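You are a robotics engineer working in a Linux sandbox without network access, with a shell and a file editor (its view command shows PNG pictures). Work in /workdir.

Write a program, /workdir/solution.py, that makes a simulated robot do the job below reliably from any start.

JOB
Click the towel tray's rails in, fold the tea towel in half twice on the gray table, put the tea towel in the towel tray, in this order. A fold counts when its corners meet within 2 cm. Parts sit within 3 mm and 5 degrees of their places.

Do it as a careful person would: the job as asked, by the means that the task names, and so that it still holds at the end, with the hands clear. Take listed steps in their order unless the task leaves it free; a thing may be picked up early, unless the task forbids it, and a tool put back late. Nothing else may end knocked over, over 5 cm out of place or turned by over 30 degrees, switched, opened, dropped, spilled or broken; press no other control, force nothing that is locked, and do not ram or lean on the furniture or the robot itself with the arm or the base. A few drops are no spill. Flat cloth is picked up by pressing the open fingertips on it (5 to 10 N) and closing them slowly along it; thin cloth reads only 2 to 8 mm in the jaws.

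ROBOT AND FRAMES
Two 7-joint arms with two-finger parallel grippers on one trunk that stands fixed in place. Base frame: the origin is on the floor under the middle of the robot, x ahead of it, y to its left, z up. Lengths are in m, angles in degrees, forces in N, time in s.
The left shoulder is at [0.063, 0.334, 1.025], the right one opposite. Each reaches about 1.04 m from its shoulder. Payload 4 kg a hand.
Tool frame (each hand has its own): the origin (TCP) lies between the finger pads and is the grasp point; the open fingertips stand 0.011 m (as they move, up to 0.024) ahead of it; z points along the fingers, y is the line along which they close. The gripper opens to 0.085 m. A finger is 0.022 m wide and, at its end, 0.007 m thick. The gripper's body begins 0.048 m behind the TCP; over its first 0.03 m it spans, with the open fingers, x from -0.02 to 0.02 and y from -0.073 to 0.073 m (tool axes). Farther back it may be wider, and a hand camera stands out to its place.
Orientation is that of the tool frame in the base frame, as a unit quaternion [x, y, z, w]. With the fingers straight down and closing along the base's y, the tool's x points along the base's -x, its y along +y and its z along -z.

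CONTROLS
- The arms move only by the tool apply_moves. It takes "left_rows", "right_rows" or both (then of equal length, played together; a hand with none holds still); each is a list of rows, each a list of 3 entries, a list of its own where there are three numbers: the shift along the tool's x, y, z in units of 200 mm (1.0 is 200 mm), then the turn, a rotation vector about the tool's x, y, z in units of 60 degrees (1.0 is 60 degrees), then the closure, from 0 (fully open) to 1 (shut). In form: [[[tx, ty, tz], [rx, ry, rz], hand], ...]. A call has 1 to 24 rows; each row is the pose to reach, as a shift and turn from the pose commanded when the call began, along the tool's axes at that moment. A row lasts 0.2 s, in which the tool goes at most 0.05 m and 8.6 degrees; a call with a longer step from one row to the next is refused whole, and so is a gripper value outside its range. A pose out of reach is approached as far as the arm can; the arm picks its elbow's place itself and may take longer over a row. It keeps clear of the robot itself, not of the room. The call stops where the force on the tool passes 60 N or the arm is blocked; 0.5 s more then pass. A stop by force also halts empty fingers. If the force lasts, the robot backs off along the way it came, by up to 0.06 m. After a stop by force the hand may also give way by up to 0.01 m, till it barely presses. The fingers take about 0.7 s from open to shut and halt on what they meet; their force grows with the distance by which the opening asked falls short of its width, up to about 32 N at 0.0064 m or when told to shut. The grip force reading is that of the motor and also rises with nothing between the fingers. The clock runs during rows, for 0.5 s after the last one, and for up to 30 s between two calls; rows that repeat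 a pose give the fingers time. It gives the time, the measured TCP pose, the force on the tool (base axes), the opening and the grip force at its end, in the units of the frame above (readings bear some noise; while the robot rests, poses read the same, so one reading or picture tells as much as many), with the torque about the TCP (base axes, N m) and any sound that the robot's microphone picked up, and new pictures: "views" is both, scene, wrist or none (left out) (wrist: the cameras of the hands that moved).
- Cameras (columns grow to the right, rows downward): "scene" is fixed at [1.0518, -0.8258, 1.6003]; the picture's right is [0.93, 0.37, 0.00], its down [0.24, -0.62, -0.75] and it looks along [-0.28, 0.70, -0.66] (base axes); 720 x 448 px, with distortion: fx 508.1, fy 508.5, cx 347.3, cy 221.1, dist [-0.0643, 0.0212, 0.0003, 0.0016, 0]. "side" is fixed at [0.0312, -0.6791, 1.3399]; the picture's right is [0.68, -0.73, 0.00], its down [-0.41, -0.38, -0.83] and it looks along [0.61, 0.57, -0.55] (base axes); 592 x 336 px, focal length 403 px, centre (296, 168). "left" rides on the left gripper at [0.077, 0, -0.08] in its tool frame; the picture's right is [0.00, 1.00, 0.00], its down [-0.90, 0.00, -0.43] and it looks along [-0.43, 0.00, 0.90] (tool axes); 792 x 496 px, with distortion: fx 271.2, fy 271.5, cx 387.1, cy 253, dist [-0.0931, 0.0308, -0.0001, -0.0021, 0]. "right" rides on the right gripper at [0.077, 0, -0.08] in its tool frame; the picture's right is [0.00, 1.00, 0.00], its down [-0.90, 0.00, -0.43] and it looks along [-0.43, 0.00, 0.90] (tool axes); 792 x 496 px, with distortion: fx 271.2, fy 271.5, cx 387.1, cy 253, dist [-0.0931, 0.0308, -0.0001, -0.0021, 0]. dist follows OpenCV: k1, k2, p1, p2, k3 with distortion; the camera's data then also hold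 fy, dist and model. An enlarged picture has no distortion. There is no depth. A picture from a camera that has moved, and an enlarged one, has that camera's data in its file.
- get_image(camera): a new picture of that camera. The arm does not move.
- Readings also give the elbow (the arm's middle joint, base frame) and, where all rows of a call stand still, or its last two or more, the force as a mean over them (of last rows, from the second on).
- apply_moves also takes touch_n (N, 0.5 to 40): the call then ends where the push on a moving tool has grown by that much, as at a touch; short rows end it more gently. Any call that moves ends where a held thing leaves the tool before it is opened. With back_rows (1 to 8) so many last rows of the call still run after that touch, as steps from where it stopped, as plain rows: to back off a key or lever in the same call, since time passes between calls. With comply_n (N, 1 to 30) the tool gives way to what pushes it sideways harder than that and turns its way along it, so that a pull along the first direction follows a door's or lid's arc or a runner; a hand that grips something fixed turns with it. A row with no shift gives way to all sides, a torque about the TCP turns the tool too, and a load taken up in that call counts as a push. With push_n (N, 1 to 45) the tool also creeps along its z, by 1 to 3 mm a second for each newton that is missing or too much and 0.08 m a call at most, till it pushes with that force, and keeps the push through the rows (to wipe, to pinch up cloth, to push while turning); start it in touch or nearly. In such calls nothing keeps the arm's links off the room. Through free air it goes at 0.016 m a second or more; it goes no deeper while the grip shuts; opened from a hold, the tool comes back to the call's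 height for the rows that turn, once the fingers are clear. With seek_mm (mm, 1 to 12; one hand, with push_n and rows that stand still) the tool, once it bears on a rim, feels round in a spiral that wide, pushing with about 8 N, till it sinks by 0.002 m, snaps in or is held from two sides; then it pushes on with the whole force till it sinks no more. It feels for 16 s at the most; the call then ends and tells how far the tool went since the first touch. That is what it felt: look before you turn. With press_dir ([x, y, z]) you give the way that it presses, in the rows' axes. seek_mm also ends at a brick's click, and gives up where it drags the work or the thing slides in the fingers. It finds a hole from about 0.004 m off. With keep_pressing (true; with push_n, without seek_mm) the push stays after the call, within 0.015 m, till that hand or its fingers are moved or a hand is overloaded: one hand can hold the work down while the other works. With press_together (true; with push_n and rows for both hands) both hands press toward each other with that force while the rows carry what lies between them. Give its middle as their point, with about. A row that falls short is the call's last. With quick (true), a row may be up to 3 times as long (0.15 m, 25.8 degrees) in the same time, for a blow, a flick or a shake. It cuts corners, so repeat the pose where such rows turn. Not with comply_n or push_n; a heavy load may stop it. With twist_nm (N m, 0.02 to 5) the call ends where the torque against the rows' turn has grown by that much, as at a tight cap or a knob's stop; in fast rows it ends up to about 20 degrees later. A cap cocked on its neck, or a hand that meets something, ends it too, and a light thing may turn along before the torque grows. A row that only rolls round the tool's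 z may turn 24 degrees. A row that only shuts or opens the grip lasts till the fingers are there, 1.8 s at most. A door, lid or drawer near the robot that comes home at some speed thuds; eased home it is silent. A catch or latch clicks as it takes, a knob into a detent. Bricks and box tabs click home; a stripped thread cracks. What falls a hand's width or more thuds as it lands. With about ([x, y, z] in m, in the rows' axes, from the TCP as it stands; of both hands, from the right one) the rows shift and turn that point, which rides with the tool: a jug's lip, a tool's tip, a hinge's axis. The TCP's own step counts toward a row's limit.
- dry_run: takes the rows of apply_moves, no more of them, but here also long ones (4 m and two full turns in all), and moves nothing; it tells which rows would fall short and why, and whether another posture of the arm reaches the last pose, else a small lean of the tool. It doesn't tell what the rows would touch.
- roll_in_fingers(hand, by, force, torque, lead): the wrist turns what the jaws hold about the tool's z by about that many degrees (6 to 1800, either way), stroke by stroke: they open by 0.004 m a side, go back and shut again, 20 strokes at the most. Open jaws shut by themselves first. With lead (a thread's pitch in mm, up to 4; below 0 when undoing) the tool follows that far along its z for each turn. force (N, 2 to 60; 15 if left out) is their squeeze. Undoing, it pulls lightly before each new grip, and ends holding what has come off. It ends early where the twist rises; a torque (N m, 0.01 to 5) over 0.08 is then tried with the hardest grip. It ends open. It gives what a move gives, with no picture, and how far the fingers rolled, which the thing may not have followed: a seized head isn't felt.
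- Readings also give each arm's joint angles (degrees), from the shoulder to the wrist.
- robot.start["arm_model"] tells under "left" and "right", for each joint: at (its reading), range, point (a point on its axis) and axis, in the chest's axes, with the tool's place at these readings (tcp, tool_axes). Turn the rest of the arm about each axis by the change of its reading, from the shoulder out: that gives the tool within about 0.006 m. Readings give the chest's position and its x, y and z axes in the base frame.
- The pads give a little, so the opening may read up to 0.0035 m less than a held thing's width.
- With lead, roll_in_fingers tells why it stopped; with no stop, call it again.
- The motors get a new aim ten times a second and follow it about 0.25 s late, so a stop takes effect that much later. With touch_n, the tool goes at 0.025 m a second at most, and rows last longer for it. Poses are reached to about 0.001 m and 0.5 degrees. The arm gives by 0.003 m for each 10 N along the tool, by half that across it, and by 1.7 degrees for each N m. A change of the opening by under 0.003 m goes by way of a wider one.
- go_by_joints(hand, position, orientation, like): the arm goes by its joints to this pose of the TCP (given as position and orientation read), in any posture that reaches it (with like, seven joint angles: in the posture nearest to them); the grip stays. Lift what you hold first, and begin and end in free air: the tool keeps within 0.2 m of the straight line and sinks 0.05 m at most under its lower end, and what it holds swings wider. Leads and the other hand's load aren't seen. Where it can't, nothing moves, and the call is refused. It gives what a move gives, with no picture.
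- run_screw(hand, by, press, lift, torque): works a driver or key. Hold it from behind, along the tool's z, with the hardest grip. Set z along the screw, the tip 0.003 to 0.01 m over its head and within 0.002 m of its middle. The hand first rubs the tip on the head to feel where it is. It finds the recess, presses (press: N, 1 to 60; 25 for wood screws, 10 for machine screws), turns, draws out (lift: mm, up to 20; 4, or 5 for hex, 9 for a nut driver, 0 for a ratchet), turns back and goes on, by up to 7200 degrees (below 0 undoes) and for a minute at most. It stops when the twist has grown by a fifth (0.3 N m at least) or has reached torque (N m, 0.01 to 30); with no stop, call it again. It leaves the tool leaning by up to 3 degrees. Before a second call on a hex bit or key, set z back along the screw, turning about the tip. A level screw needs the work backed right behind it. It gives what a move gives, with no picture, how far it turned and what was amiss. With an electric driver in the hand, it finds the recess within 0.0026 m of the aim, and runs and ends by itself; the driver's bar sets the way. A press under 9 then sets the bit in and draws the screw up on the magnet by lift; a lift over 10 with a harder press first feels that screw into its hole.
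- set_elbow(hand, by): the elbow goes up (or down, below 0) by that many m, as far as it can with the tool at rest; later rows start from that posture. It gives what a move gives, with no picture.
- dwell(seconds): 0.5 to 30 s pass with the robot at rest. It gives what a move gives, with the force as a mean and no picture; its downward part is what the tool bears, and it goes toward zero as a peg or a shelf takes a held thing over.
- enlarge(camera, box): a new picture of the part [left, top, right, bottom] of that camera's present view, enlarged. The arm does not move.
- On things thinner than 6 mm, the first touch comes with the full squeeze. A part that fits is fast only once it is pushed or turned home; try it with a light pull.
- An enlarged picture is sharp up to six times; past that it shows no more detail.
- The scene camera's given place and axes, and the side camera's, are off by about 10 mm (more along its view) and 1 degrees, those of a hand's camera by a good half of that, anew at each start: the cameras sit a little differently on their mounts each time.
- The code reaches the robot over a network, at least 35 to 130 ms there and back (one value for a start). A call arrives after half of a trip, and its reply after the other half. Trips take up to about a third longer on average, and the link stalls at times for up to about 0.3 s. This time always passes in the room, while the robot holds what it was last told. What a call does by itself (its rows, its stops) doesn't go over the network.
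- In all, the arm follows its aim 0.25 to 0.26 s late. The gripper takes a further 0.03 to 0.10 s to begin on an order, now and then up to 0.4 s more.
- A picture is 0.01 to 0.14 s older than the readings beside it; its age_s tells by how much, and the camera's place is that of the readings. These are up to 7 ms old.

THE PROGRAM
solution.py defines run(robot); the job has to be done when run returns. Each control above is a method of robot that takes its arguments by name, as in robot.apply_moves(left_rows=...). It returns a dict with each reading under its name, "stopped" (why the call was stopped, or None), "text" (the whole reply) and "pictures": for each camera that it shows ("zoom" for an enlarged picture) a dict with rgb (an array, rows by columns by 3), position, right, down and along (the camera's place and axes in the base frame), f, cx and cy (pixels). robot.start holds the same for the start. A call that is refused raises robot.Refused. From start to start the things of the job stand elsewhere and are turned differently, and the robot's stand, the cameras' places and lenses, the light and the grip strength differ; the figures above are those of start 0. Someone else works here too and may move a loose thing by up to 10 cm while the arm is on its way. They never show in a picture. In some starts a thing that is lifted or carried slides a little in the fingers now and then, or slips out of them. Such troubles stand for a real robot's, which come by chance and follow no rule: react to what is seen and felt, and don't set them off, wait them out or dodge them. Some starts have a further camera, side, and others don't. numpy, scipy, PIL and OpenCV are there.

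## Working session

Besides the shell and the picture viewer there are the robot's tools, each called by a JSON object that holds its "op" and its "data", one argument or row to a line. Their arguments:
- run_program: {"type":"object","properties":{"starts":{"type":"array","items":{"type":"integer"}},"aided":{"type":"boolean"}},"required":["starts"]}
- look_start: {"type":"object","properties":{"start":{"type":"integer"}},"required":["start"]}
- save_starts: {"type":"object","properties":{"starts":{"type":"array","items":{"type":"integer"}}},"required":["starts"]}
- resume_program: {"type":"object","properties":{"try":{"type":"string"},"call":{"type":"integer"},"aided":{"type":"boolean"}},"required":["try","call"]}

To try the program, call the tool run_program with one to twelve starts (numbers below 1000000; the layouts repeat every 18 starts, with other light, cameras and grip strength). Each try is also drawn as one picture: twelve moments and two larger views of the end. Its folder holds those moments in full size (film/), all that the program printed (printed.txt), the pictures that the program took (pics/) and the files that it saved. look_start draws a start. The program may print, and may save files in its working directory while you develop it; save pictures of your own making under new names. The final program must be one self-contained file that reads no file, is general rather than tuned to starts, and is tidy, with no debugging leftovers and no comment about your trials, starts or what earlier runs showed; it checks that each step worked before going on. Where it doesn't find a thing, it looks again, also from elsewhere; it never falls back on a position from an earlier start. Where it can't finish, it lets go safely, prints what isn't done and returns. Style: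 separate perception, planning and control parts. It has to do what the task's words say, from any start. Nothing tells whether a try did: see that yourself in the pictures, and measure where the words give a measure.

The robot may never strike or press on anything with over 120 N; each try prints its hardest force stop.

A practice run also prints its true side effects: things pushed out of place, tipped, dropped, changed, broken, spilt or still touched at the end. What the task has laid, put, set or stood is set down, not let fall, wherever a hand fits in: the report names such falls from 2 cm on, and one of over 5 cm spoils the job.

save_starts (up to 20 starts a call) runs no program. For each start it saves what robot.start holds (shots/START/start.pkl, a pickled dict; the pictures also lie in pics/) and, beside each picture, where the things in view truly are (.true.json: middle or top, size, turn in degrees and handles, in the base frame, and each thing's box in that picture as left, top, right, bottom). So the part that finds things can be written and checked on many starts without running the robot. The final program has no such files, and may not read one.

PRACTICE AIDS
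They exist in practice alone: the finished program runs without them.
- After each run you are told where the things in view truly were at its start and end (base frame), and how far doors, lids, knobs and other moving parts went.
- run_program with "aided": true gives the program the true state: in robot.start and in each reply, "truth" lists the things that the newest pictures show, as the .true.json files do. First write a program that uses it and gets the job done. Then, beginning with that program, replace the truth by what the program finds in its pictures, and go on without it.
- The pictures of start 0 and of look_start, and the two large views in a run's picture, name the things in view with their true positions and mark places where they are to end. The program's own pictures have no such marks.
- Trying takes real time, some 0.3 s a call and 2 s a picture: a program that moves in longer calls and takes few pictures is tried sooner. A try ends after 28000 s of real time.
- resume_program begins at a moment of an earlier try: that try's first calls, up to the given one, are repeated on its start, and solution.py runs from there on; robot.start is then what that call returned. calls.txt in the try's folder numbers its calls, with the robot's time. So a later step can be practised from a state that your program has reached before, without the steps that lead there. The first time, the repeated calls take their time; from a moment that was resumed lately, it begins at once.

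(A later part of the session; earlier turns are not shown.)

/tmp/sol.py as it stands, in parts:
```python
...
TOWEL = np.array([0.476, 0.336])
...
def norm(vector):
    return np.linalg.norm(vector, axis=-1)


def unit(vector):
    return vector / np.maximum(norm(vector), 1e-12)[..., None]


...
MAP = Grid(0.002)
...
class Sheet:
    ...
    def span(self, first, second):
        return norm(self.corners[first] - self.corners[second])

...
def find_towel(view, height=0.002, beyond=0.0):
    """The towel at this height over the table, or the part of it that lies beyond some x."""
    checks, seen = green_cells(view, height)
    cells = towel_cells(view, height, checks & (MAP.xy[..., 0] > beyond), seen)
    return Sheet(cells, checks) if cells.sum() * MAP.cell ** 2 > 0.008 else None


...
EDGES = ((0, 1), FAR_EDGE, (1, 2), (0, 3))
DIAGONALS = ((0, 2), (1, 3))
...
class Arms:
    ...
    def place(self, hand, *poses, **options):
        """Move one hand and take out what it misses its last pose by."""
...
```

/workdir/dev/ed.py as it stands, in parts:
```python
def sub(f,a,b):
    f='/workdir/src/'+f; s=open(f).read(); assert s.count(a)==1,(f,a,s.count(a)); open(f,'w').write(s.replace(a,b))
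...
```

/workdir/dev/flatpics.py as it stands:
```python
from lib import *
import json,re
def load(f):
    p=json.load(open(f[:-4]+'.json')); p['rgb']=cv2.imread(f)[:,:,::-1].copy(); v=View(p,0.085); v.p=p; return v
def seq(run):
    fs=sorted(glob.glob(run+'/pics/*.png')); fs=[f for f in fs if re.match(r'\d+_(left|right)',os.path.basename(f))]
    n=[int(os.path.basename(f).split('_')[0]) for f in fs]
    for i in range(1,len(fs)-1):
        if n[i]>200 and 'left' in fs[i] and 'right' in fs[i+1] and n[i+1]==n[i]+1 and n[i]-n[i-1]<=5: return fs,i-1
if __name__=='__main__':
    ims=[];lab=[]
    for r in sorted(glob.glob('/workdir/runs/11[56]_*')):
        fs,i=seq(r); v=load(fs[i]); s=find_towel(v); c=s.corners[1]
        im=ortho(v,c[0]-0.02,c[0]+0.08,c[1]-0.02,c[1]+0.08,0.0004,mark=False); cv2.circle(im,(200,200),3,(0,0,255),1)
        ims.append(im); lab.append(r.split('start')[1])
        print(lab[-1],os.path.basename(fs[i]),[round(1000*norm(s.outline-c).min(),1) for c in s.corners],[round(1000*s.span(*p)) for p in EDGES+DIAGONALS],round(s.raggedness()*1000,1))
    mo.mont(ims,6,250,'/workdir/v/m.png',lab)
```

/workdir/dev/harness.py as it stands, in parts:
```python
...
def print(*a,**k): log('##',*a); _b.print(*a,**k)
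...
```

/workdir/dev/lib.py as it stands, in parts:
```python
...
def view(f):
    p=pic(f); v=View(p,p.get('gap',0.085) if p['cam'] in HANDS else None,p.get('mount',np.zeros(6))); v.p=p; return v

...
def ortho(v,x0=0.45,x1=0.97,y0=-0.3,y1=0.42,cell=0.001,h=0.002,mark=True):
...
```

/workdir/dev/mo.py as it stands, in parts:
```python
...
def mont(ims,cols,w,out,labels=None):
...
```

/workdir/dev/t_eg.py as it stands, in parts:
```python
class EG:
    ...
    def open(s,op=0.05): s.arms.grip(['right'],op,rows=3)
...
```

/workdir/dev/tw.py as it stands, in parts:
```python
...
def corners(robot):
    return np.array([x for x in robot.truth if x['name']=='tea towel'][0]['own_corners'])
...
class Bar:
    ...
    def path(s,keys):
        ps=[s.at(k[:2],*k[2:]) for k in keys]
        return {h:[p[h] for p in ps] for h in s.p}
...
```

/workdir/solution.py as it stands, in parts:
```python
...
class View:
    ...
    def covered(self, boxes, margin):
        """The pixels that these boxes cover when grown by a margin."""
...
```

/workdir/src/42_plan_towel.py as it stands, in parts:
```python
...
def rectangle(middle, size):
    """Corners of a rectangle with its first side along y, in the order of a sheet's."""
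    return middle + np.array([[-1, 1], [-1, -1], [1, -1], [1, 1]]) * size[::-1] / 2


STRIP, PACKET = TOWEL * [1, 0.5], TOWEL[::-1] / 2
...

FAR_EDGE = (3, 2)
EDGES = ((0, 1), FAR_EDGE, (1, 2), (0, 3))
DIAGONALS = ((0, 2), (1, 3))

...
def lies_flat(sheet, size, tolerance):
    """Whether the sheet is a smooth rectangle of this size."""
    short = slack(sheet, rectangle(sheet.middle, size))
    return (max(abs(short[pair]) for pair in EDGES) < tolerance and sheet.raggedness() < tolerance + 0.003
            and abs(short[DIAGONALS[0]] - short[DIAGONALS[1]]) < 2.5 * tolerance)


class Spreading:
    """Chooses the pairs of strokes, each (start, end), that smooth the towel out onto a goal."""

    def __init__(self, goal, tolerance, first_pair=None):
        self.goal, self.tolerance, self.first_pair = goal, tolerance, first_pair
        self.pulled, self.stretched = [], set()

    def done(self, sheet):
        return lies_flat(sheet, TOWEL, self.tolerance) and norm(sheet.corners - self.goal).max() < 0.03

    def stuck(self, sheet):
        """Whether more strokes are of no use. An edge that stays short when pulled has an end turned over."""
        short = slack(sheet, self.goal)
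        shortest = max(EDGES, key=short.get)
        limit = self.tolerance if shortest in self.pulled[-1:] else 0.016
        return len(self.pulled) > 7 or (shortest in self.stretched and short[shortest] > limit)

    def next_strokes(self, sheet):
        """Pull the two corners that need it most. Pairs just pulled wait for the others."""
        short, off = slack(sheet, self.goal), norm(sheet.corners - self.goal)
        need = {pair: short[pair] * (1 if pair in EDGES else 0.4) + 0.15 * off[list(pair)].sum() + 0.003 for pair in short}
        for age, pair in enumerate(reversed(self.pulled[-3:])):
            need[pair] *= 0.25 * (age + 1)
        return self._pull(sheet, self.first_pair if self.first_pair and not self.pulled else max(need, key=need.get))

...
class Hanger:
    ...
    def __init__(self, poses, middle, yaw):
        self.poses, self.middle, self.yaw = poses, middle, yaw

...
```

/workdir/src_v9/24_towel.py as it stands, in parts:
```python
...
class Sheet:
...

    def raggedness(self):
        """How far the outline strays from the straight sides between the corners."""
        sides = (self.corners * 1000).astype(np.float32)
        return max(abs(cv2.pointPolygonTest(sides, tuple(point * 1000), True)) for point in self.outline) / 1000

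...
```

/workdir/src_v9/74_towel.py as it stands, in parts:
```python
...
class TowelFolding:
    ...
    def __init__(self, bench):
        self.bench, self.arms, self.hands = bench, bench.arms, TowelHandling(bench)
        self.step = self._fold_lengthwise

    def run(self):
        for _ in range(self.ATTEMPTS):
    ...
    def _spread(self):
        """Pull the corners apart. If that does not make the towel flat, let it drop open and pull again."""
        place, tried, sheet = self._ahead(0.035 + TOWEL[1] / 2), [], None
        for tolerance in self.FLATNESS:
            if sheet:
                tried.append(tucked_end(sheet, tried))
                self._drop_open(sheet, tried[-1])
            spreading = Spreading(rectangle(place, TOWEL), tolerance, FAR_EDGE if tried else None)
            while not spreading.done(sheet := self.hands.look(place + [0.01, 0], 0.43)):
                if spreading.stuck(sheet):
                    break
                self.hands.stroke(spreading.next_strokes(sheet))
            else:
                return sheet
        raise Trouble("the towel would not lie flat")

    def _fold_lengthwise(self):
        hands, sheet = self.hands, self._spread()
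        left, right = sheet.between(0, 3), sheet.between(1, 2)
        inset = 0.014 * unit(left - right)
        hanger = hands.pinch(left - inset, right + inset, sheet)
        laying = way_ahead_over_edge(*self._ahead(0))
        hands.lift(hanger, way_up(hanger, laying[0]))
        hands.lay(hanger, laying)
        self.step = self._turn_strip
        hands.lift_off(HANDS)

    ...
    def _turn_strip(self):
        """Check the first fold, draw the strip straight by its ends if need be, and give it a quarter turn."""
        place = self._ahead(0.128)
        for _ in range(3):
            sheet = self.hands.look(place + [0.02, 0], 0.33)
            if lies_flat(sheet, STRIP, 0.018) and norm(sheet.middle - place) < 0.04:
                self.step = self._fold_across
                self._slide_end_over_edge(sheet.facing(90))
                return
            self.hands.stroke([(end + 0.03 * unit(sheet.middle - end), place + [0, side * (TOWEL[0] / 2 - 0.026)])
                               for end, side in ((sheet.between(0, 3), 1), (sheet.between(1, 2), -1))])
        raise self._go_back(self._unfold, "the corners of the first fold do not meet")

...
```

```bash
cd /workdir; sed -n '376,410p' runs/116_start2017/calls.txt | cut -c1-200; cat > dev/fp3.py <<'E'
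from flatpics import *
r='/workdir/runs/116_start2017/pics/'
ims=[];lab=[]
for n in '351_left 367_left 378_left 396_left 417_left 429_left'.split():
    v=load(r+n+'.png'); s=find_towel(v); print(n,s.corners.round(3).tolist(),[round(1000*s.span(*p)) for p in EDGES+DIAGONALS])
    ims.append(ortho(v,0.42,1.0,-0.3,0.38,0.0012,mark=False)); lab.append(n)
mo.mont(ims,3,520,'/workdir/v/m.png',lab)
E
python3 dev/fp3.py; ./tws 111_start1117 111_start1111 109_start1100 109_start1102 109_start1107 109_start1109 111_start1125 109_start1103 109_start1115 | grep -v JAWSpat | cut -c1-170
```

```text
376 836.4 s apply_moves
377 836.5 s get_image
378 840.1 s apply_moves
379 841.7 s apply_moves
380 843.0 s apply_moves
381 844.2 s apply_moves
382 846.9 s apply_moves
383 851.5 s apply_moves
384 855.6 s apply_moves
385 856.6 s apply_moves
386 857.6 s apply_moves
387 861.2 s apply_moves
388 862.9 s apply_moves
389 864.8 s apply_moves
390 870.2 s apply_moves
391 872.4 s apply_moves
392 874.8 s apply_moves
393 875.9 s apply_moves
394 876.9 s apply_moves
395 879.6 s apply_moves
396 885.6 s apply_moves
397 891.0 s apply_moves
398 891.8 s apply_moves
399 896.0 s apply_moves
400 896.1 s get_image
401 899.9 s apply_moves
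402 905.3 s apply_moves
403 908.9 s apply_moves
404 910.3 s apply_moves
405 911.8 s apply_moves
406 916.1 s apply_moves
407 921.3 s apply_moves
408 922.5 s apply_moves
409 925.5 s apply_moves
410 925.6 s get_image
351_left [[0.538, 0.251], [0.54, -0.216], [0.865, -0.211], [0.865, 0.255]] [466, 466, 325, 327, 565, 573]
367_left [[0.553, 0.242], [0.543, -0.206], [0.704, -0.208], [0.717, 0.243]] [448, 451, 160, 165, 475, 481]
378_left [[0.488, 0.028], [0.496, -0.146], [0.948, -0.149], [0.938, 0.017]] [174, 166, 452, 450, 493, 471]
396_left [[0.485, 0.026], [0.474, -0.146], [0.938, -0.151], [0.936, 0.015]] [173, 166, 464, 452, 487, 489]
417_left [[0.532, 0.017], [0.533, -0.147], [0.77, -0.151], [0.765, 0.01]] [164, 161, 237, 233, 291, 280]
429_left [[0.502, 0.173], [0.505, -0.006], [0.74, 0.003], [0.737, 0.173]] [180, 170, 235, 235, 293, 293]
111_start1117 m0.95 m0.93 
  32 01 12 32 01 13 0s 32
  p462 f0 [0.475 0.476 0.344 0.339 0.588 0.583] rag 0.009 open 0.99 
  p477 f1 [0.469 0.474 0.174 0.174 0.508 0.497] rag 0.011 gap 10 
  p487 f1 [0.174 0.173 0.471 0.459 0.493 0.499] rag 0.014 gap 12 
     JAWS[0.0023,0.0027] true [[946,14,743],[474,15,744],[469,14,744],[943,11,741]] 
     far[0.759,-0.052] true [[764,33,743],[517,17,982],[517,16,989],[760,30,741]] 
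  p510 f2 [0.179 0.167 0.242 0.242 0.295 0.299] rag 0.005 gap 12 [[-2,6,-7],[0,0,0],[2,1,1],[-5,3,-9]] 
  p518 f2 [0.18  0.167 0.243 0.246 0.3   0.3  ] rag 0.005 gap 12 [[-2,6,-7],[0,0,0],[3,2,1],[-5,3,-9]] 
     JAWS0.0038 true [[649,221,743],[653,216,748],[654,217,750],[646,217,741]] 
  p549 f2 [0.162 0.166 0.234 0.233 0.285 0.286] rag 0.004 gap 9 [[-2,4,3],[0,0,0],[-2,3,-2],[2,1,6]]  
111_start1111 m0.91 m0.96 
  01 32 12 01 0s 32
  p288 f0 [0.468 0.475 0.339 0.34  0.587 0.575] rag 0.009 open 0.99 
  p301 f1 [0.469 0.475 0.172 0.173 0.509 0.496] rag 0.011 gap 11 
  p311 f1 [0.172 0.174 0.466 0.462 0.486 0.504] rag 0.014 gap 14 
     JAWS[0.0026,0.0029] true [[948,115,742],[482,121,743],[480,120,742],[942,111,741]] 
     far[0.762,0.034] true [[765,119,742],[518,122,974],[517,121,979],[759,115,741]] 
  p333 f2 [0.178 0.17  0.238 0.241 0.298 0.295] rag 0.006 gap 12 [[10,3,-7],[0,0,0],[5,-2,1],[3,0,-9]] 
  p341 f2 [0.177 0.173 0.242 0.231 0.289 0.299] rag 0.013 gap 13 [[11,2,-7],[0,0,0],[5,-2,1],[4,0,-9]] 
     JAWS0.004 true [[646,222,743],[636,217,750],[641,216,752],[640,218,741]] 
  p371 f2 [0.163 0.167 0.239 0.235 0.286 0.29 ] rag 0.006 gap 10 [[-9,3,4],[0,0,0],[-3,2,-1],[-4,0,5]]  
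109_start1100 m0.91 m0.91 
  01 32 12 01 32 0s 32
  p294 f0 [0.471 0.476 0.339 0.338 0.586 0.578] rag 0.008 open 0.98 
  p309 f1 [0.464 0.474 0.172 0.17  0.508 0.49 ] rag 0.013 gap 13 
  p318 f1 [0.177 0.172 0.467 0.463 0.49  0.503] rag 0.015 gap 12 
     JAWS[0.003,0.0027] true [[948,16,742],[478,14,744],[471,11,744],[943,15,741]] 
     far[0.766,-0.057] true [[763,26,743],[520,12,980],[519,10,990],[758,25,741]] 
  p342 f2 [0.181 0.169 0.242 0.247 0.302 0.299] rag 0.009 gap 18 [[-5,4,-7],[0,0,0],[4,-1,2],[-11,2,-8]] 
  p351 f2 [0.179 0.173 0.247 0.248 0.304 0.303] rag 0.005 gap 18 [[-5,4,-7],[0,0,0],[4,-1,2],[-11,2,-8]] 
     JAWS0.0066 true [[646,219,742],[651,217,749],[654,215,750],[641,217,741]] 
  p384 f2 [0.162 0.167 0.231 0.234 0.285 0.285] rag 0.007 gap 8 [[-2,2,3],[0,0,0],[-2,1,-2],[2,2,5]]  
109_start1102 m0.88 m0.93 
  01 32 12 01 0s 32
  p291 f0 [0.47  0.476 0.341 0.339 0.587 0.578] rag 0.007 open 1.0 
  p305 f1 [0.461 0.474 0.173 0.172 0.506 0.491] rag 0.014 gap 14 
  p314 f1 [0.171 0.17  0.453 0.46  0.475 0.499] rag 0.023 gap 15 
     JAWS[0.0024,0.0024] true [[931,123,764],[479,111,743],[470,112,744],[930,120,758]] 
     far[0.763,0.042] true [[765,126,743],[519,110,978],[518,111,990],[760,122,741]] 
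  p336 f2 [0.179 0.166 0.239 0.242 0.296 0.296] rag 0.007 gap 13 [[1,6,-6],[0,0,0],[3,1,3],[-4,3,-8]] 
  p343 f2 [0.179 0.169 0.24  0.244 0.298 0.298] rag 0.007 gap 13 [[0,5,-6],[0,0,0],[2,0,3],[-5,2,-8]] 
     JAWS0.0077 true [[659,223,743],[659,217,750],[661,218,752],[655,219,741]] 
  p375 f2 [0.162 0.166 0.236 0.23  0.283 0.286] rag 0.005 gap 6 [[-3,2,3],[0,0,0],[-1,2,-2],[0,-1,4]]  
109_start1107 m0.95 m0.93 
  01 32 12 01 0s 32
  p266 f0 [0.47  0.478 0.342 0.339 0.585 0.582] rag 0.008 open 1.0 
  p281 f1 [0.467 0.474 0.172 0.172 0.507 0.495] rag 0.013 gap 13 
  p290 f1 [0.171 0.177 0.386 0.457 0.41  0.495] rag 0.059 gap 13 
  ## Towel: the strip does not lie straight; looking again. 
  ## Towel: a pose was out of reach; looking again. 
  ## Towel: a pose was out of reach; looking again. 
  ## Towel: a pose was out of reach; looking again. m0.96 m0.91 
  32 01
  p338 f0 [0.477 0.474 0.341 0.337 0.582 0.585] rag 0.008 open 0.99 
  p351 f1 [0.478 0.48  0.173 0.175 0.509 0.51 ] rag 0.009 gap 5 
  p359 f1 [0.173 0.176 0.399 0.472 0.431 0.502] rag 0.050 gap 7 
     JAWS[0.0027,0.0022] true [[944,22,748],[480,18,743],[475,14,743],[945,15,748]] 
     far[0.76,-0.046] true [[759,33,742],[517,19,976],[516,15,983],[761,31,741]] 
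  p382 f2 [0.173 0.176 0.245 0.239 0.3   0.296] rag 0.005 gap 14 [[8,-8,-6],[0,0,0],[1,-1,1],[8,-9,-8]] 
  p390 f2 [0.176 0.178 0.244 0.221 0.285 0.299] rag 0.016 gap 14 [[8,-8,-6],[0,0,0],[1,-2,1],[8,-9,-8]] 
     JAWS0.0039 true [[642,215,742],[633,220,749],[634,219,750],[643,214,741]] 
  p422 f2 [0.168 0.166 0.234 0.226 0.282 0.287] rag 0.012 gap 15 [[-11,-6,3],[0,0,0],[-2,0,-2],[-12,-8,5]]  
109_start1109 m0.94 m0.93 
  32 01 12 32 0s 32
  p264 f0 [0.469 0.478 0.341 0.34  0.586 0.581] rag 0.007 open 1.0 
  p279 f1 [0.465 0.476 0.173 0.173 0.508 0.494] rag 0.015 gap 11 
  p288 f1 [0.174 0.18  0.383 0.482 0.415 0.509] rag 0.044 gap 12 
  ## Towel: the strip does not lie straight; looking again. 
  ## Towel: a pose was out of reach; looking again. 
  ## Towel: a pose was out of reach; looking again. m0.93 m0.94 
  32 03 12 03 12 03 12 03 1s 32 12 03 12 32 03 12 13 1s 32
  p425 f0 [0.478 0.475 0.338 0.338 0.58  0.588] rag 0.006 open 1.0 
  p440 f1 [0.482 0.48  0.171 0.171 0.509 0.512] rag 0.006 gap 3 
  p449 f1 [0.172 0.139 0.488 0.467 0.495 0.508] rag 0.024 gap 5 
  p457 f1 [0.173 0.142 0.454 0.464 0.484 0.486] rag 0.021 gap 4 
     JAWS[0.0023,0.0021] true [[919,21,756],[483,-1,737],[490,12,736],[921,17,756]] 
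     far[0.757,-0.064] true [[755,16,742],[517,-2,973],[433,-48,908],[757,15,741]] 
  p480 f2 [0.167 0.17  0.239 0.242 0.293 0.293] rag 0.007 gap 160 [[6,10,-14],[0,0,0],[-105,-105,-6],[8,8,-15]] 
  p488 f2 [0.171 0.173 0.241 0.243 0.296 0.297] rag 0.006 gap 158 [[7,8,-14],[0,0,0],[-119,-87,-9],[9,6,-15]] 
     JAWS0.0044 true [[648,220,742],[642,211,753],[550,97,747],[650,219,741]] 
  p519 f2 [0.169 0.167 0.233 0.23  0.281 0.29 ] rag 0.016 gap 16 [[-5,-6,6],[0,0,0],[5,3,1],[-6,-7,8]]  
111_start1125 m0.93 m0.94 
  32 01 12 32 0s 32 01
  p277 f0 [0.476 0.474 0.34  0.336 0.583 0.583] rag 0.006 open 1.0 
  p292 f1 [0.481 0.475 0.174 0.172 0.508 0.509] rag 0.008 gap 5 
  p302 f1 [0.174 0.173 0.447 0.469 0.483 0.496] rag 0.006 gap 7 
     JAWS[0.0025,0.0027] true [[943,8,742],[475,23,744],[470,18,744],[943,6,741]] 
     far[0.759,-0.06] true [[759,25,742],[516,22,979],[515,16,986],[760,23,741]] 
  p326 f2 [0.179 0.167 0.241 0.245 0.298 0.299] rag 0.004 gap 11 [[-3,1,-9],[0,0,0],[2,-4,0],[-3,0,-10]] 
  p335 f2 [0.177 0.17  0.242 0.244 0.297 0.299] rag 0.004 gap 11 [[-3,2,-9],[0,0,0],[2,-4,0],[-3,0,-10]] 
     JAWS0.0077 true [[654,222,742],[658,221,750],[661,218,750],[655,220,741]] 
  p367 f2 [0.166 0.166 0.235 0.236 0.287 0.289] rag 0.005 gap 9 [[1,-3,4],[0,0,0],[0,0,-2],[-1,-4,6]]  
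109_start1103 m0.89 m0.94 
  01 32 12 01 0s 32 01
  p447 f0 [0.477 0.471 0.34  0.336 0.584 0.581] rag 0.006 open 0.98 
  p460 f1 [0.48  0.474 0.173 0.173 0.509 0.506] rag 0.009 gap 5 
  p469 f1 [0.173 0.174 0.471 0.473 0.506 0.5  ] rag 0.005 gap 6 
     JAWS[0.0027,0.0023] true [[947,115,743],[475,115,744],[472,110,743],[945,114,741]] 
     far[0.764,0.041] true [[763,126,743],[518,115,980],[517,110,985],[760,124,741]] 
  p491 f2 [0.18  0.169 0.244 0.247 0.3   0.302] rag 0.006 gap 14 [[-5,3,-7],[0,0,0],[2,-3,0],[-8,2,-9]] 
  p498 f2 [0.182 0.166 0.247 0.247 0.301 0.303] rag 0.007 gap 14 [[-5,3,-7],[0,0,0],[2,-3,0],[-8,2,-9]] 
     JAWS0.0084 true [[656,223,743],[662,222,749],[664,219,750],[653,221,741]] 
  p527 f2 [0.162 0.168 0.235 0.233 0.285 0.288] rag 0.005 gap 8 [[2,1,5],[0,0,0],[0,-1,-1],[3,-1,7]]  
109_start1115 m0.95 m0.91 
  01 32 12 01 32 0s 32 01
  p303 f0 [0.477 0.475 0.339 0.339 0.588 0.581] rag 0.007 open 1.0 
  p318 f1 [0.481 0.473 0.174 0.172 0.506 0.509] rag 0.006 gap 6 
  p327 f1 [0.175 0.149 0.421 0.443 0.448 0.474] rag 0.050 gap 8 
     JAWS[0.0028,0.0021] true [[920,132,742],[472,114,744],[468,109,744],[912,131,741]] 
     far[0.757,0.059] true [[759,137,742],[517,113,984],[516,108,990],[751,138,741]] 
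  p349 f2 [0.177 0.172 0.241 0.241 0.296 0.299] rag 0.005 gap 13 [[5,-10,-8],[0,0,0],[1,-3,1],[-2,-8,-9]] 
  p357 f2 [0.177 0.174 0.24  0.246 0.299 0.301] rag 0.005 gap 13 [[6,-9,-8],[0,0,0],[2,-2,1],[-1,-7,-9]] 
     JAWS0.0049 true [[655,214,742],[646,221,751],[649,219,751],[647,215,741]] 
  p387 f2 [0.171 0.165 0.231 0.232 0.289 0.283] rag 0.006 gap 16 [[-10,-12,3],[0,0,0],[-1,0,-1],[-8,-14,5]]  
```

View /workdir/v/m.png

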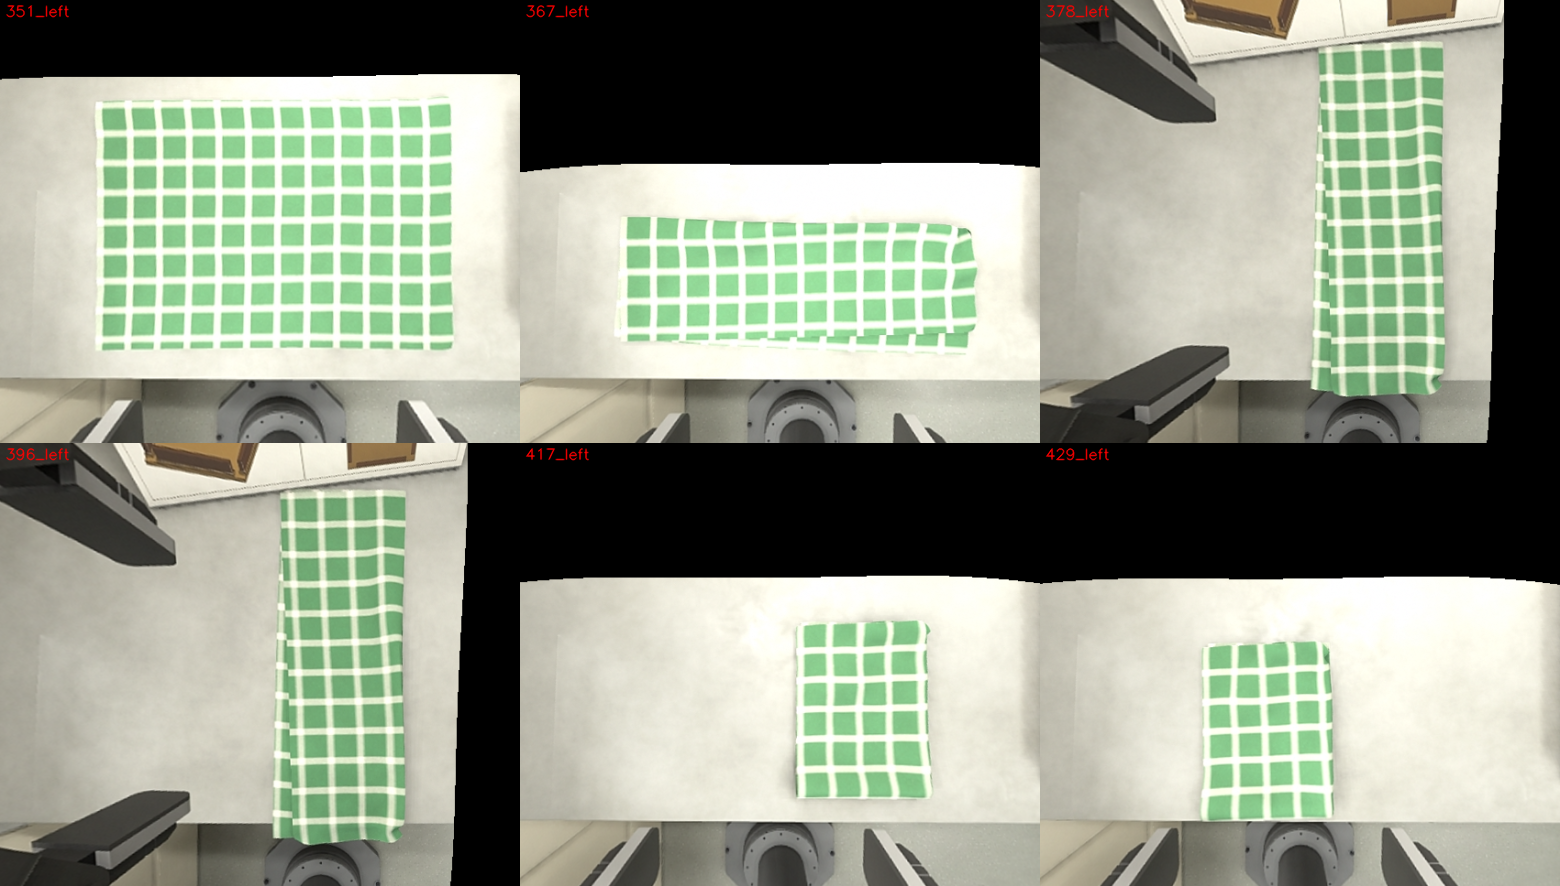

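```bash
cd /workdir; cp -r src src_v10; PYTHONPATH=dev python3 - <<'E'
from ed import *
f='src/42_plan_towel.py'
sub(f,'''FAR_EDGE = (3, 2)
EDGES = ((0, 1), FAR_EDGE, (1, 2), (0, 3))
''','''LONG_EDGES = ((3, 2), (0, 1))
EDGES = ((0, 1), (3, 2), (1, 2), (0, 3))
''')
sub(f,'''    def __init__(self, goal, tolerance, first_pair=None):
        self.goal, self.tolerance, self.first_pair = goal, tolerance, first_pair
        self.pulled, self.stretched = [], set()

    def done(self, sheet):
        return lies_flat(sheet, TOWEL, self.tolerance) and norm(sheet.corners - self.goal).max() < 0.03
''','''    def __init__(self, goal, tolerance, first_pairs=()):
        self.goal, self.tolerance, self.waiting = goal, tolerance, list(first_pairs)
        self.pulled, self.stretched = [], set()

    def done(self, sheet):
        """Whether the towel is flat and in place. A corner that has not been stroked may still have its tip turned in."""
        return (len(np.unique(self.pulled)) == 4 and lies_flat(sheet, TOWEL, self.tolerance)
                and norm(sheet.corners - self.goal).max() < 0.03)
''')
sub(f,'''        return len(self.pulled) > 7 or (shortest in self.stretched and short[shortest] > limit)''','''        return len(self.pulled) > 7 or (not self.waiting and shortest in self.stretched and short[shortest] > limit)''')
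sub(f,'''self.first_pair if self.first_pair and not self.pulled else max(need, key=need.get))''','''self.waiting.pop(0) if self.waiting else max(need, key=need.get))''')
sub('src/74_towel.py','FAR_EDGE if tried else None','LONG_EDGES if tried else ()')
sub('src/24_towel.py','''    def raggedness(self):''','''    def border(self, corner):
        """The width of the outermost row of checks along the near side, next to one of that side's corners."""
        along, across = (unit(self.corners[other] - self.corners[corner]) for other in (1 - corner, 3 - corner))
        widths = []
        for aside in np.arange(0.01, 0.08, 0.004):
            cut = self.corners[corner] + aside * along + np.outer(np.arange(-0.02, 0.07, 0.001), across)
            rows, count = ndimage.label(ndimage.map_coordinates(self.checks, ((cut - MAP.corner) / MAP.cell).T, order=0))
            widths += [0.001 * np.sum(rows == 1)] if count else []
        return np.median(widths) if widths else 0.0

    def raggedness(self):''')
E
cat > dev/fp4.py <<'E'
from flatpics import *
for r in sorted(glob.glob('/workdir/runs/11[56]_*')):
    fs,i=seq(r); out=[]
    for j in (i,i+3):
        v=load(fs[j]); s=find_towel(v); out+=[round(1000*s.border(k)) for k in (0,1)]
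    print(r.split('start')[1].rjust(7),out,[round(1000*s.span(*p)) for p in EDGES+DIAGONALS],round(s.raggedness()*1000),lies_flat(s,STRIP,0.018),flush=True)
E
cat > dev/fp5.py <<'E'
from flatpics import *
import ast
for r in sys.argv[1:]:
    if not os.path.exists(r+'/log.txt'): continue
    for l in open(r+'/log.txt'):
        m=re.search(r'towel (\[\[.*\]\]) open (\S+)',l)
        if m: c=np.array(ast.literal_eval(m[1]))
        if 'get_image' in l: k=l.split()[0]
        if l.startswith('sheet'):
            f=int(l.split()[1])
            if f==0: k0=k
            if f==1:
                out=[]
                for kk in (k0,k):
                    s=find_towel(view(glob.glob(r+'/*%s*.pkl'%kk)[0])); out+=[round(1000*s.border(q)) for q in (0,1)]
                print(r.split('/')[-1],out,np.round(1000*(c[0]-c[3])[:2]),np.round(1000*(c[1]-c[2])[:2]),flush=True); break
E
(timeout 100 python3 dev/fp4.py > /tmp/c.txt 2>&1 & sleep 1; timeout 100 python3 dev/fp5.py runs/111_* runs/109_* > /tmp/h.txt 2>&1; wait); cat /tmp/c.txt /tmp/h.txt; grep -n "^TOWEL\|^STRIPE" src/*.py; ./pm 2 700 runs/116_start2017/pics/{355_left,356_right,367_left}.png runs/116_start2016/pics/358_left.png
```

```text
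Traceback (most recent call last):
  File "/workdir/dev/fp4.py", line 5, in <module>
    v=load(fs[j]); s=find_towel(v); out+=[round(1000*s.border(k)) for k in (0,1)]
                                                     ^^^^^^^^
AttributeError: 'Sheet' object has no attribute 'border'
Traceback (most recent call last):
  File "/workdir/dev/fp5.py", line 15, in <module>
    s=find_towel(view(glob.glob(r+'/*%s*.pkl'%kk)[0])); out+=[round(1000*s.border(q)) for q in (0,1)]
                                                                         ^^^^^^^^
AttributeError: 'Sheet' object has no attribute 'border'
src/10_geom.py:8:TOWEL = np.array([0.476, 0.336])
src/10_geom.py:9:STRIPE = 0.011
Traceback (most recent call last):
  File "<stdin>", line 3, in <module>
  File "/workdir/dev/ed.py", line 2, in sub
    f='/workdir/src/'+f; s=open(f).read(); assert s.count(a)==1,(f,a,s.count(a)); open(f,'w').write(s.replace(a,b))
                           ~~~~^^^
FileNotFoundError: [Errno 2] No such file or directory: '/workdir/src/src/42_plan_towel.py'
```

View /workdir/v/m.png

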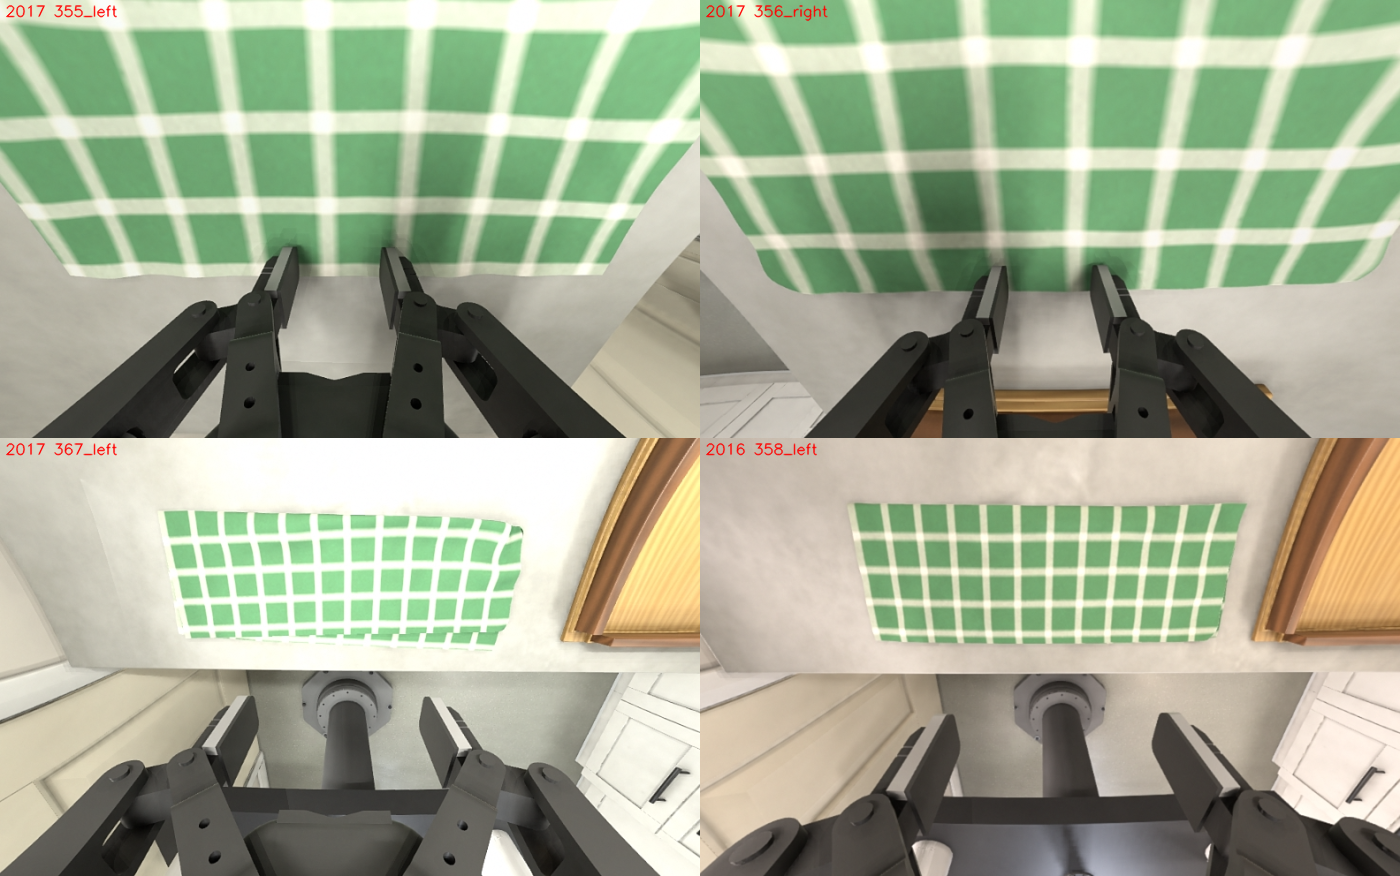

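```bash
cd /workdir; PYTHONPATH=dev python3 - <<'E'
from ed import *
f='42_plan_towel.py'
sub(f,'''FAR_EDGE = (3, 2)
EDGES = ((0, 1), FAR_EDGE, (1, 2), (0, 3))
''','''LONG_EDGES = ((3, 2), (0, 1))
EDGES = ((0, 1), (3, 2), (1, 2), (0, 3))
''')
sub(f,'''    def __init__(self, goal, tolerance, first_pair=None):
        self.goal, self.tolerance, self.first_pair = goal, tolerance, first_pair
        self.pulled, self.stretched = [], set()

    def done(self, sheet):
        return lies_flat(sheet, TOWEL, self.tolerance) and norm(sheet.corners - self.goal).max() < 0.03
''','''    def __init__(self, goal, tolerance, first_pairs=()):
        self.goal, self.tolerance, self.waiting = goal, tolerance, list(first_pairs)
        self.pulled, self.stretched = [], set()

    def done(self, sheet):
        """Whether the towel is flat and in place. A corner that has not been stroked may still have its tip turned in."""
        return (len(np.unique(self.pulled)) == 4 and lies_flat(sheet, TOWEL, self.tolerance)
                and norm(sheet.corners - self.goal).max() < 0.03)
''')
sub(f,'''        return len(self.pulled) > 7 or (shortest in self.stretched and short[shortest] > limit)''','''        return len(self.pulled) > 7 or (not self.waiting and shortest in self.stretched and short[shortest] > limit)''')
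sub(f,'''self.first_pair if self.first_pair and not self.pulled else max(need, key=need.get))''','''self.waiting.pop(0) if self.waiting else max(need, key=need.get))''')
sub('74_towel.py','FAR_EDGE if tried else None','LONG_EDGES if tried else ()')
sub('24_towel.py','''    def raggedness(self):''','''    def border(self, corner):
        """The width of the outermost row of checks along the near side, next to one of that side's corners."""
        along, across = (unit(self.corners[other] - self.corners[corner]) for other in (1 - corner, 3 - corner))
        widths = []
        for aside in np.arange(0.01, 0.08, 0.004):
            cut = self.corners[corner] + aside * along + np.outer(np.arange(-0.02, 0.07, 0.001), across)
            rows, count = ndimage.label(ndimage.map_coordinates(self.checks, ((cut - MAP.corner) / MAP.cell).T, order=0))
            widths += [0.001 * np.sum(rows == 1)] if count else []
        return np.median(widths) if widths else 0.0

    def raggedness(self):''')
E
(timeout 100 python3 dev/fp4.py > /tmp/c.txt 2>&1 & sleep 1; timeout 100 python3 dev/fp5.py runs/111_* runs/109_* runs/10[0-8]_* > /tmp/h.txt 2>&1; wait); cat /tmp/c.txt /tmp/h.txt
```

```text
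   2000 [8, 8, 8, 8] [479, 471, 169, 172, 505, 504] 8 True
   2001 [8, 8, 8, 10] [471, 486, 176, 176, 521, 499] 14 True
   2002 [8, 8, 8, 8] [468, 463, 170, 171, 494, 497] 10 True
   2003 [8, 8, 8, 8] [466, 483, 174, 177, 508, 503] 12 True
   2004 [8, 8, 8, 8] [473, 461, 169, 165, 495, 497] 8 True
   2005 [8, 8, 8, 10] [481, 469, 171, 174, 506, 504] 8 True
   2006 [8, 8, 8, 10] [455, 468, 168, 170, 499, 484] 15 False
   2007 [8, 8, 8, 8] [469, 467, 170, 168, 497, 497] 7 True
   2008 [8, 8, 8, 8] [487, 480, 175, 177, 514, 515] 9 True
   2009 [8, 8, 8, 8] [473, 466, 172, 168, 499, 499] 8 True
   2010 [8, 6, 10, 8] [475, 486, 176, 176, 515, 509] 11 True
   2015 [8, 8, 8, 8] [473, 477, 171, 170, 509, 500] 11 True
 141415 [8, 8, 8, 8] [489, 479, 177, 177, 517, 514] 9 True
   2011 [8, 8, 8, 8] [474, 467, 172, 171, 500, 501] 11 True
   2012 [8, 8, 8, 8] [466, 465, 171, 170, 495, 497] 8 True
   2013 [8, 8, 8, 10] [465, 470, 169, 170, 495, 499] 6 True
   2014 [8, 8, 8, 8] [464, 471, 172, 173, 502, 494] 11 True
   2016 [8, 10, 8, 10] [488, 489, 178, 179, 527, 513] 13 True
   2017 [8, 8, 10, 19] [448, 451, 160, 165, 475, 481] 12 False
 271820 [8, 8, 8, 10] [478, 492, 179, 176, 520, 513] 13 True
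 314162 [8, 8, 8, 8] [478, 470, 170, 173, 503, 505] 8 True
 577215 [8, 7, 8, 8] [462, 466, 169, 169, 501, 486] 11 True
 693147 [8, 8, 8, 8] [474, 471, 173, 173, 511, 496] 11 True
 866027 [8, 9, 8, 10] [465, 475, 172, 173, 510, 492] 17 True
111_start1101 [8, 8, 8, 8] [-4.  5.] [0. 5.]
111_start1110 [8, 8, 8, 8] [-5.  4.] [-4.  4.]
111_start1111 [8, 8, 10, 10] [-4.  6.] [-3. 11.]
111_start1112 [8, 8, 8, 10] [-2.  2.] [-3.  4.]
111_start1113 [8, 8, 8, 8] [-1.  4.] [0. 6.]
111_start1114 [8, 8, 9, 10] [-1.  3.] [-2.  4.]
111_start1116 [8, 8, 9, 8] [-3.  7.] [-3.  7.]
111_start1117 [8, 8, 10, 10] [-3.  4.] [ 0. 10.]
111_start1119 [8, 8, 8, 8] [-3.  7.] [-4.  6.]
111_start1122 [8, 6, 8, 8] [-3.  3.] [-1.  4.]
111_start1125 [8, 8, 8, 10] [-2. -1.] [-4.  3.]
111_start1127 [8, 8, 8, 10] [-2.  3.] [ 1. 12.]
109_start1100 [8, 8, 8, 8] [-2.  5.] [-1. 13.]
109_start1102 [8, 8, 10, 8] [-4.  5.] [ 0. 14.]
109_start1103 [8, 6, 8, 8] [-2.  2.] [-5.  3.]
109_start1104 [6, 8, 8, 8] [-4.  0.] [-1.  1.]
109_start1105 [8, 8, 8, 8] [-3.  1.] [-4.  4.]
109_start1106 [8, 10, 8, 8] [-2. -1.] [ 3. 11.]
109_start1107 [8, 8, 8, 8] [-3.  5.] [ 0. 13.]
109_start1108 [8, 8, 10, 10] [-4. -3.] [-3.  0.]
109_start1109 [8, 8, 10, 9] [-3.  3.] [ 2. 11.]
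109_start1115 [8, 8, 8, 8] [-3.  5.] [-4.  5.]
109_start26 [10, 8, 8, 10] [-4.  6.] [-4.  5.]
101_start1012 [8, 8, 10, 9] [-2.  3.] [ 0. 11.]
101_start1014 [8, 8, 8, 8] [-3.  4.] [-2.  7.]
101_start1036 [8, 8, 8, 8] [-6.  3.] [-3.  5.]
101_start1051 [8, 8, 10, 10] [-4.  6.] [-3.  6.]
101_start1058 [8, 8, 9, 8] [-3.  3.] [-3.  5.]
101_start1061 [8, 8, 8, 10] [-1.  2.] [-2.  4.]
101_start1062 [8, 8, 8, 8] [-2.  5.] [-4.  7.]
101_start1074 [8, 8, 8, 8] [-2.  0.] [-2.  3.]
101_start15 [10, 8, 8, 8] [-4.  3.] [0. 5.]
101_start23 [8, 8, 8, 10] [-3.  6.] [-4.  7.]
101_start39 [8, 8, 10, 8] [-3.  4.] [-2.  5.]
Traceback (most recent call last):
  File "/workdir/dev/fp5.py", line 15, in <module>
    s=find_towel(view(glob.glob(r+'/*%s*.pkl'%kk)[0])); out+=[round(1000*s.border(q)) for q in (0,1)]
                      ~~~~~~~~~~~~~~~~~~~~~~~~~~~^^^
IndexError: list index out of range
```

```bash
cd /workdir; PYTHONPATH=dev python3 - <<'E'
from ed import *
sub('42_plan_towel.py','''class Spreading:''','''def layers_even(strip, flat_sheet):
    """Whether the strip's lower layer is covered. Where it sticks out, the outermost checks look wider than they were."""
    return all(strip.border(corner) < flat_sheet.border(corner) + 0.0065 for corner in (0, 1))


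class Spreading:''')
f='74_towel.py'
sub(f,'''        self.step = self._fold_lengthwise

    def run(self):''','''        self.step, self.flat_sheet = self._fold_lengthwise, None

    def run(self):''')
sub(f,'''        self.step = self._turn_strip
''','''        self.step, self.flat_sheet = self._turn_strip, sheet
''')
sub(f,'''norm(sheet.middle - place) < 0.04:
''','''norm(sheet.middle - place) < 0.04:
                if not layers_even(sheet, self.flat_sheet):
                    break
''')
E
cat src/*.py > solution.py; python3 dev/undef.py solution.py; cd dev; python3 - <<'E'
from flatpics import *
for n in ('116_start2017','116_start2016'):
    fs,i=seq('/workdir/runs/'+n); a,b=(find_towel(load(fs[j])) for j in (i,i+3)); print(n,layers_even(b,a))
sp=Spreading(rectangle(a.middle,TOWEL),0.02,LONG_EDGES)
for k in range(3):
    print(sp.done(a),sp.stuck(a),sp.pulled); sp.next_strokes(a)
sp=Spreading(rectangle(a.middle,TOWEL),0.02)
print(sp.done(a),sp.stuck(a)); sp.next_strokes(a); print(sp.pulled)
E
cd ..; diff <(cat src_v10/*.py) solution.py | grep -c .; grep -n FAR_EDGE solution.py; cp solution.py dev/final_v11.py
```

```text
undefined set()
once []
long [] 2267
116_start2017 False
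116_start2016 True
False False []
False False [(3, 2)]
True False [(3, 2), (0, 1)]
False False
[(1, 3)]
58
```

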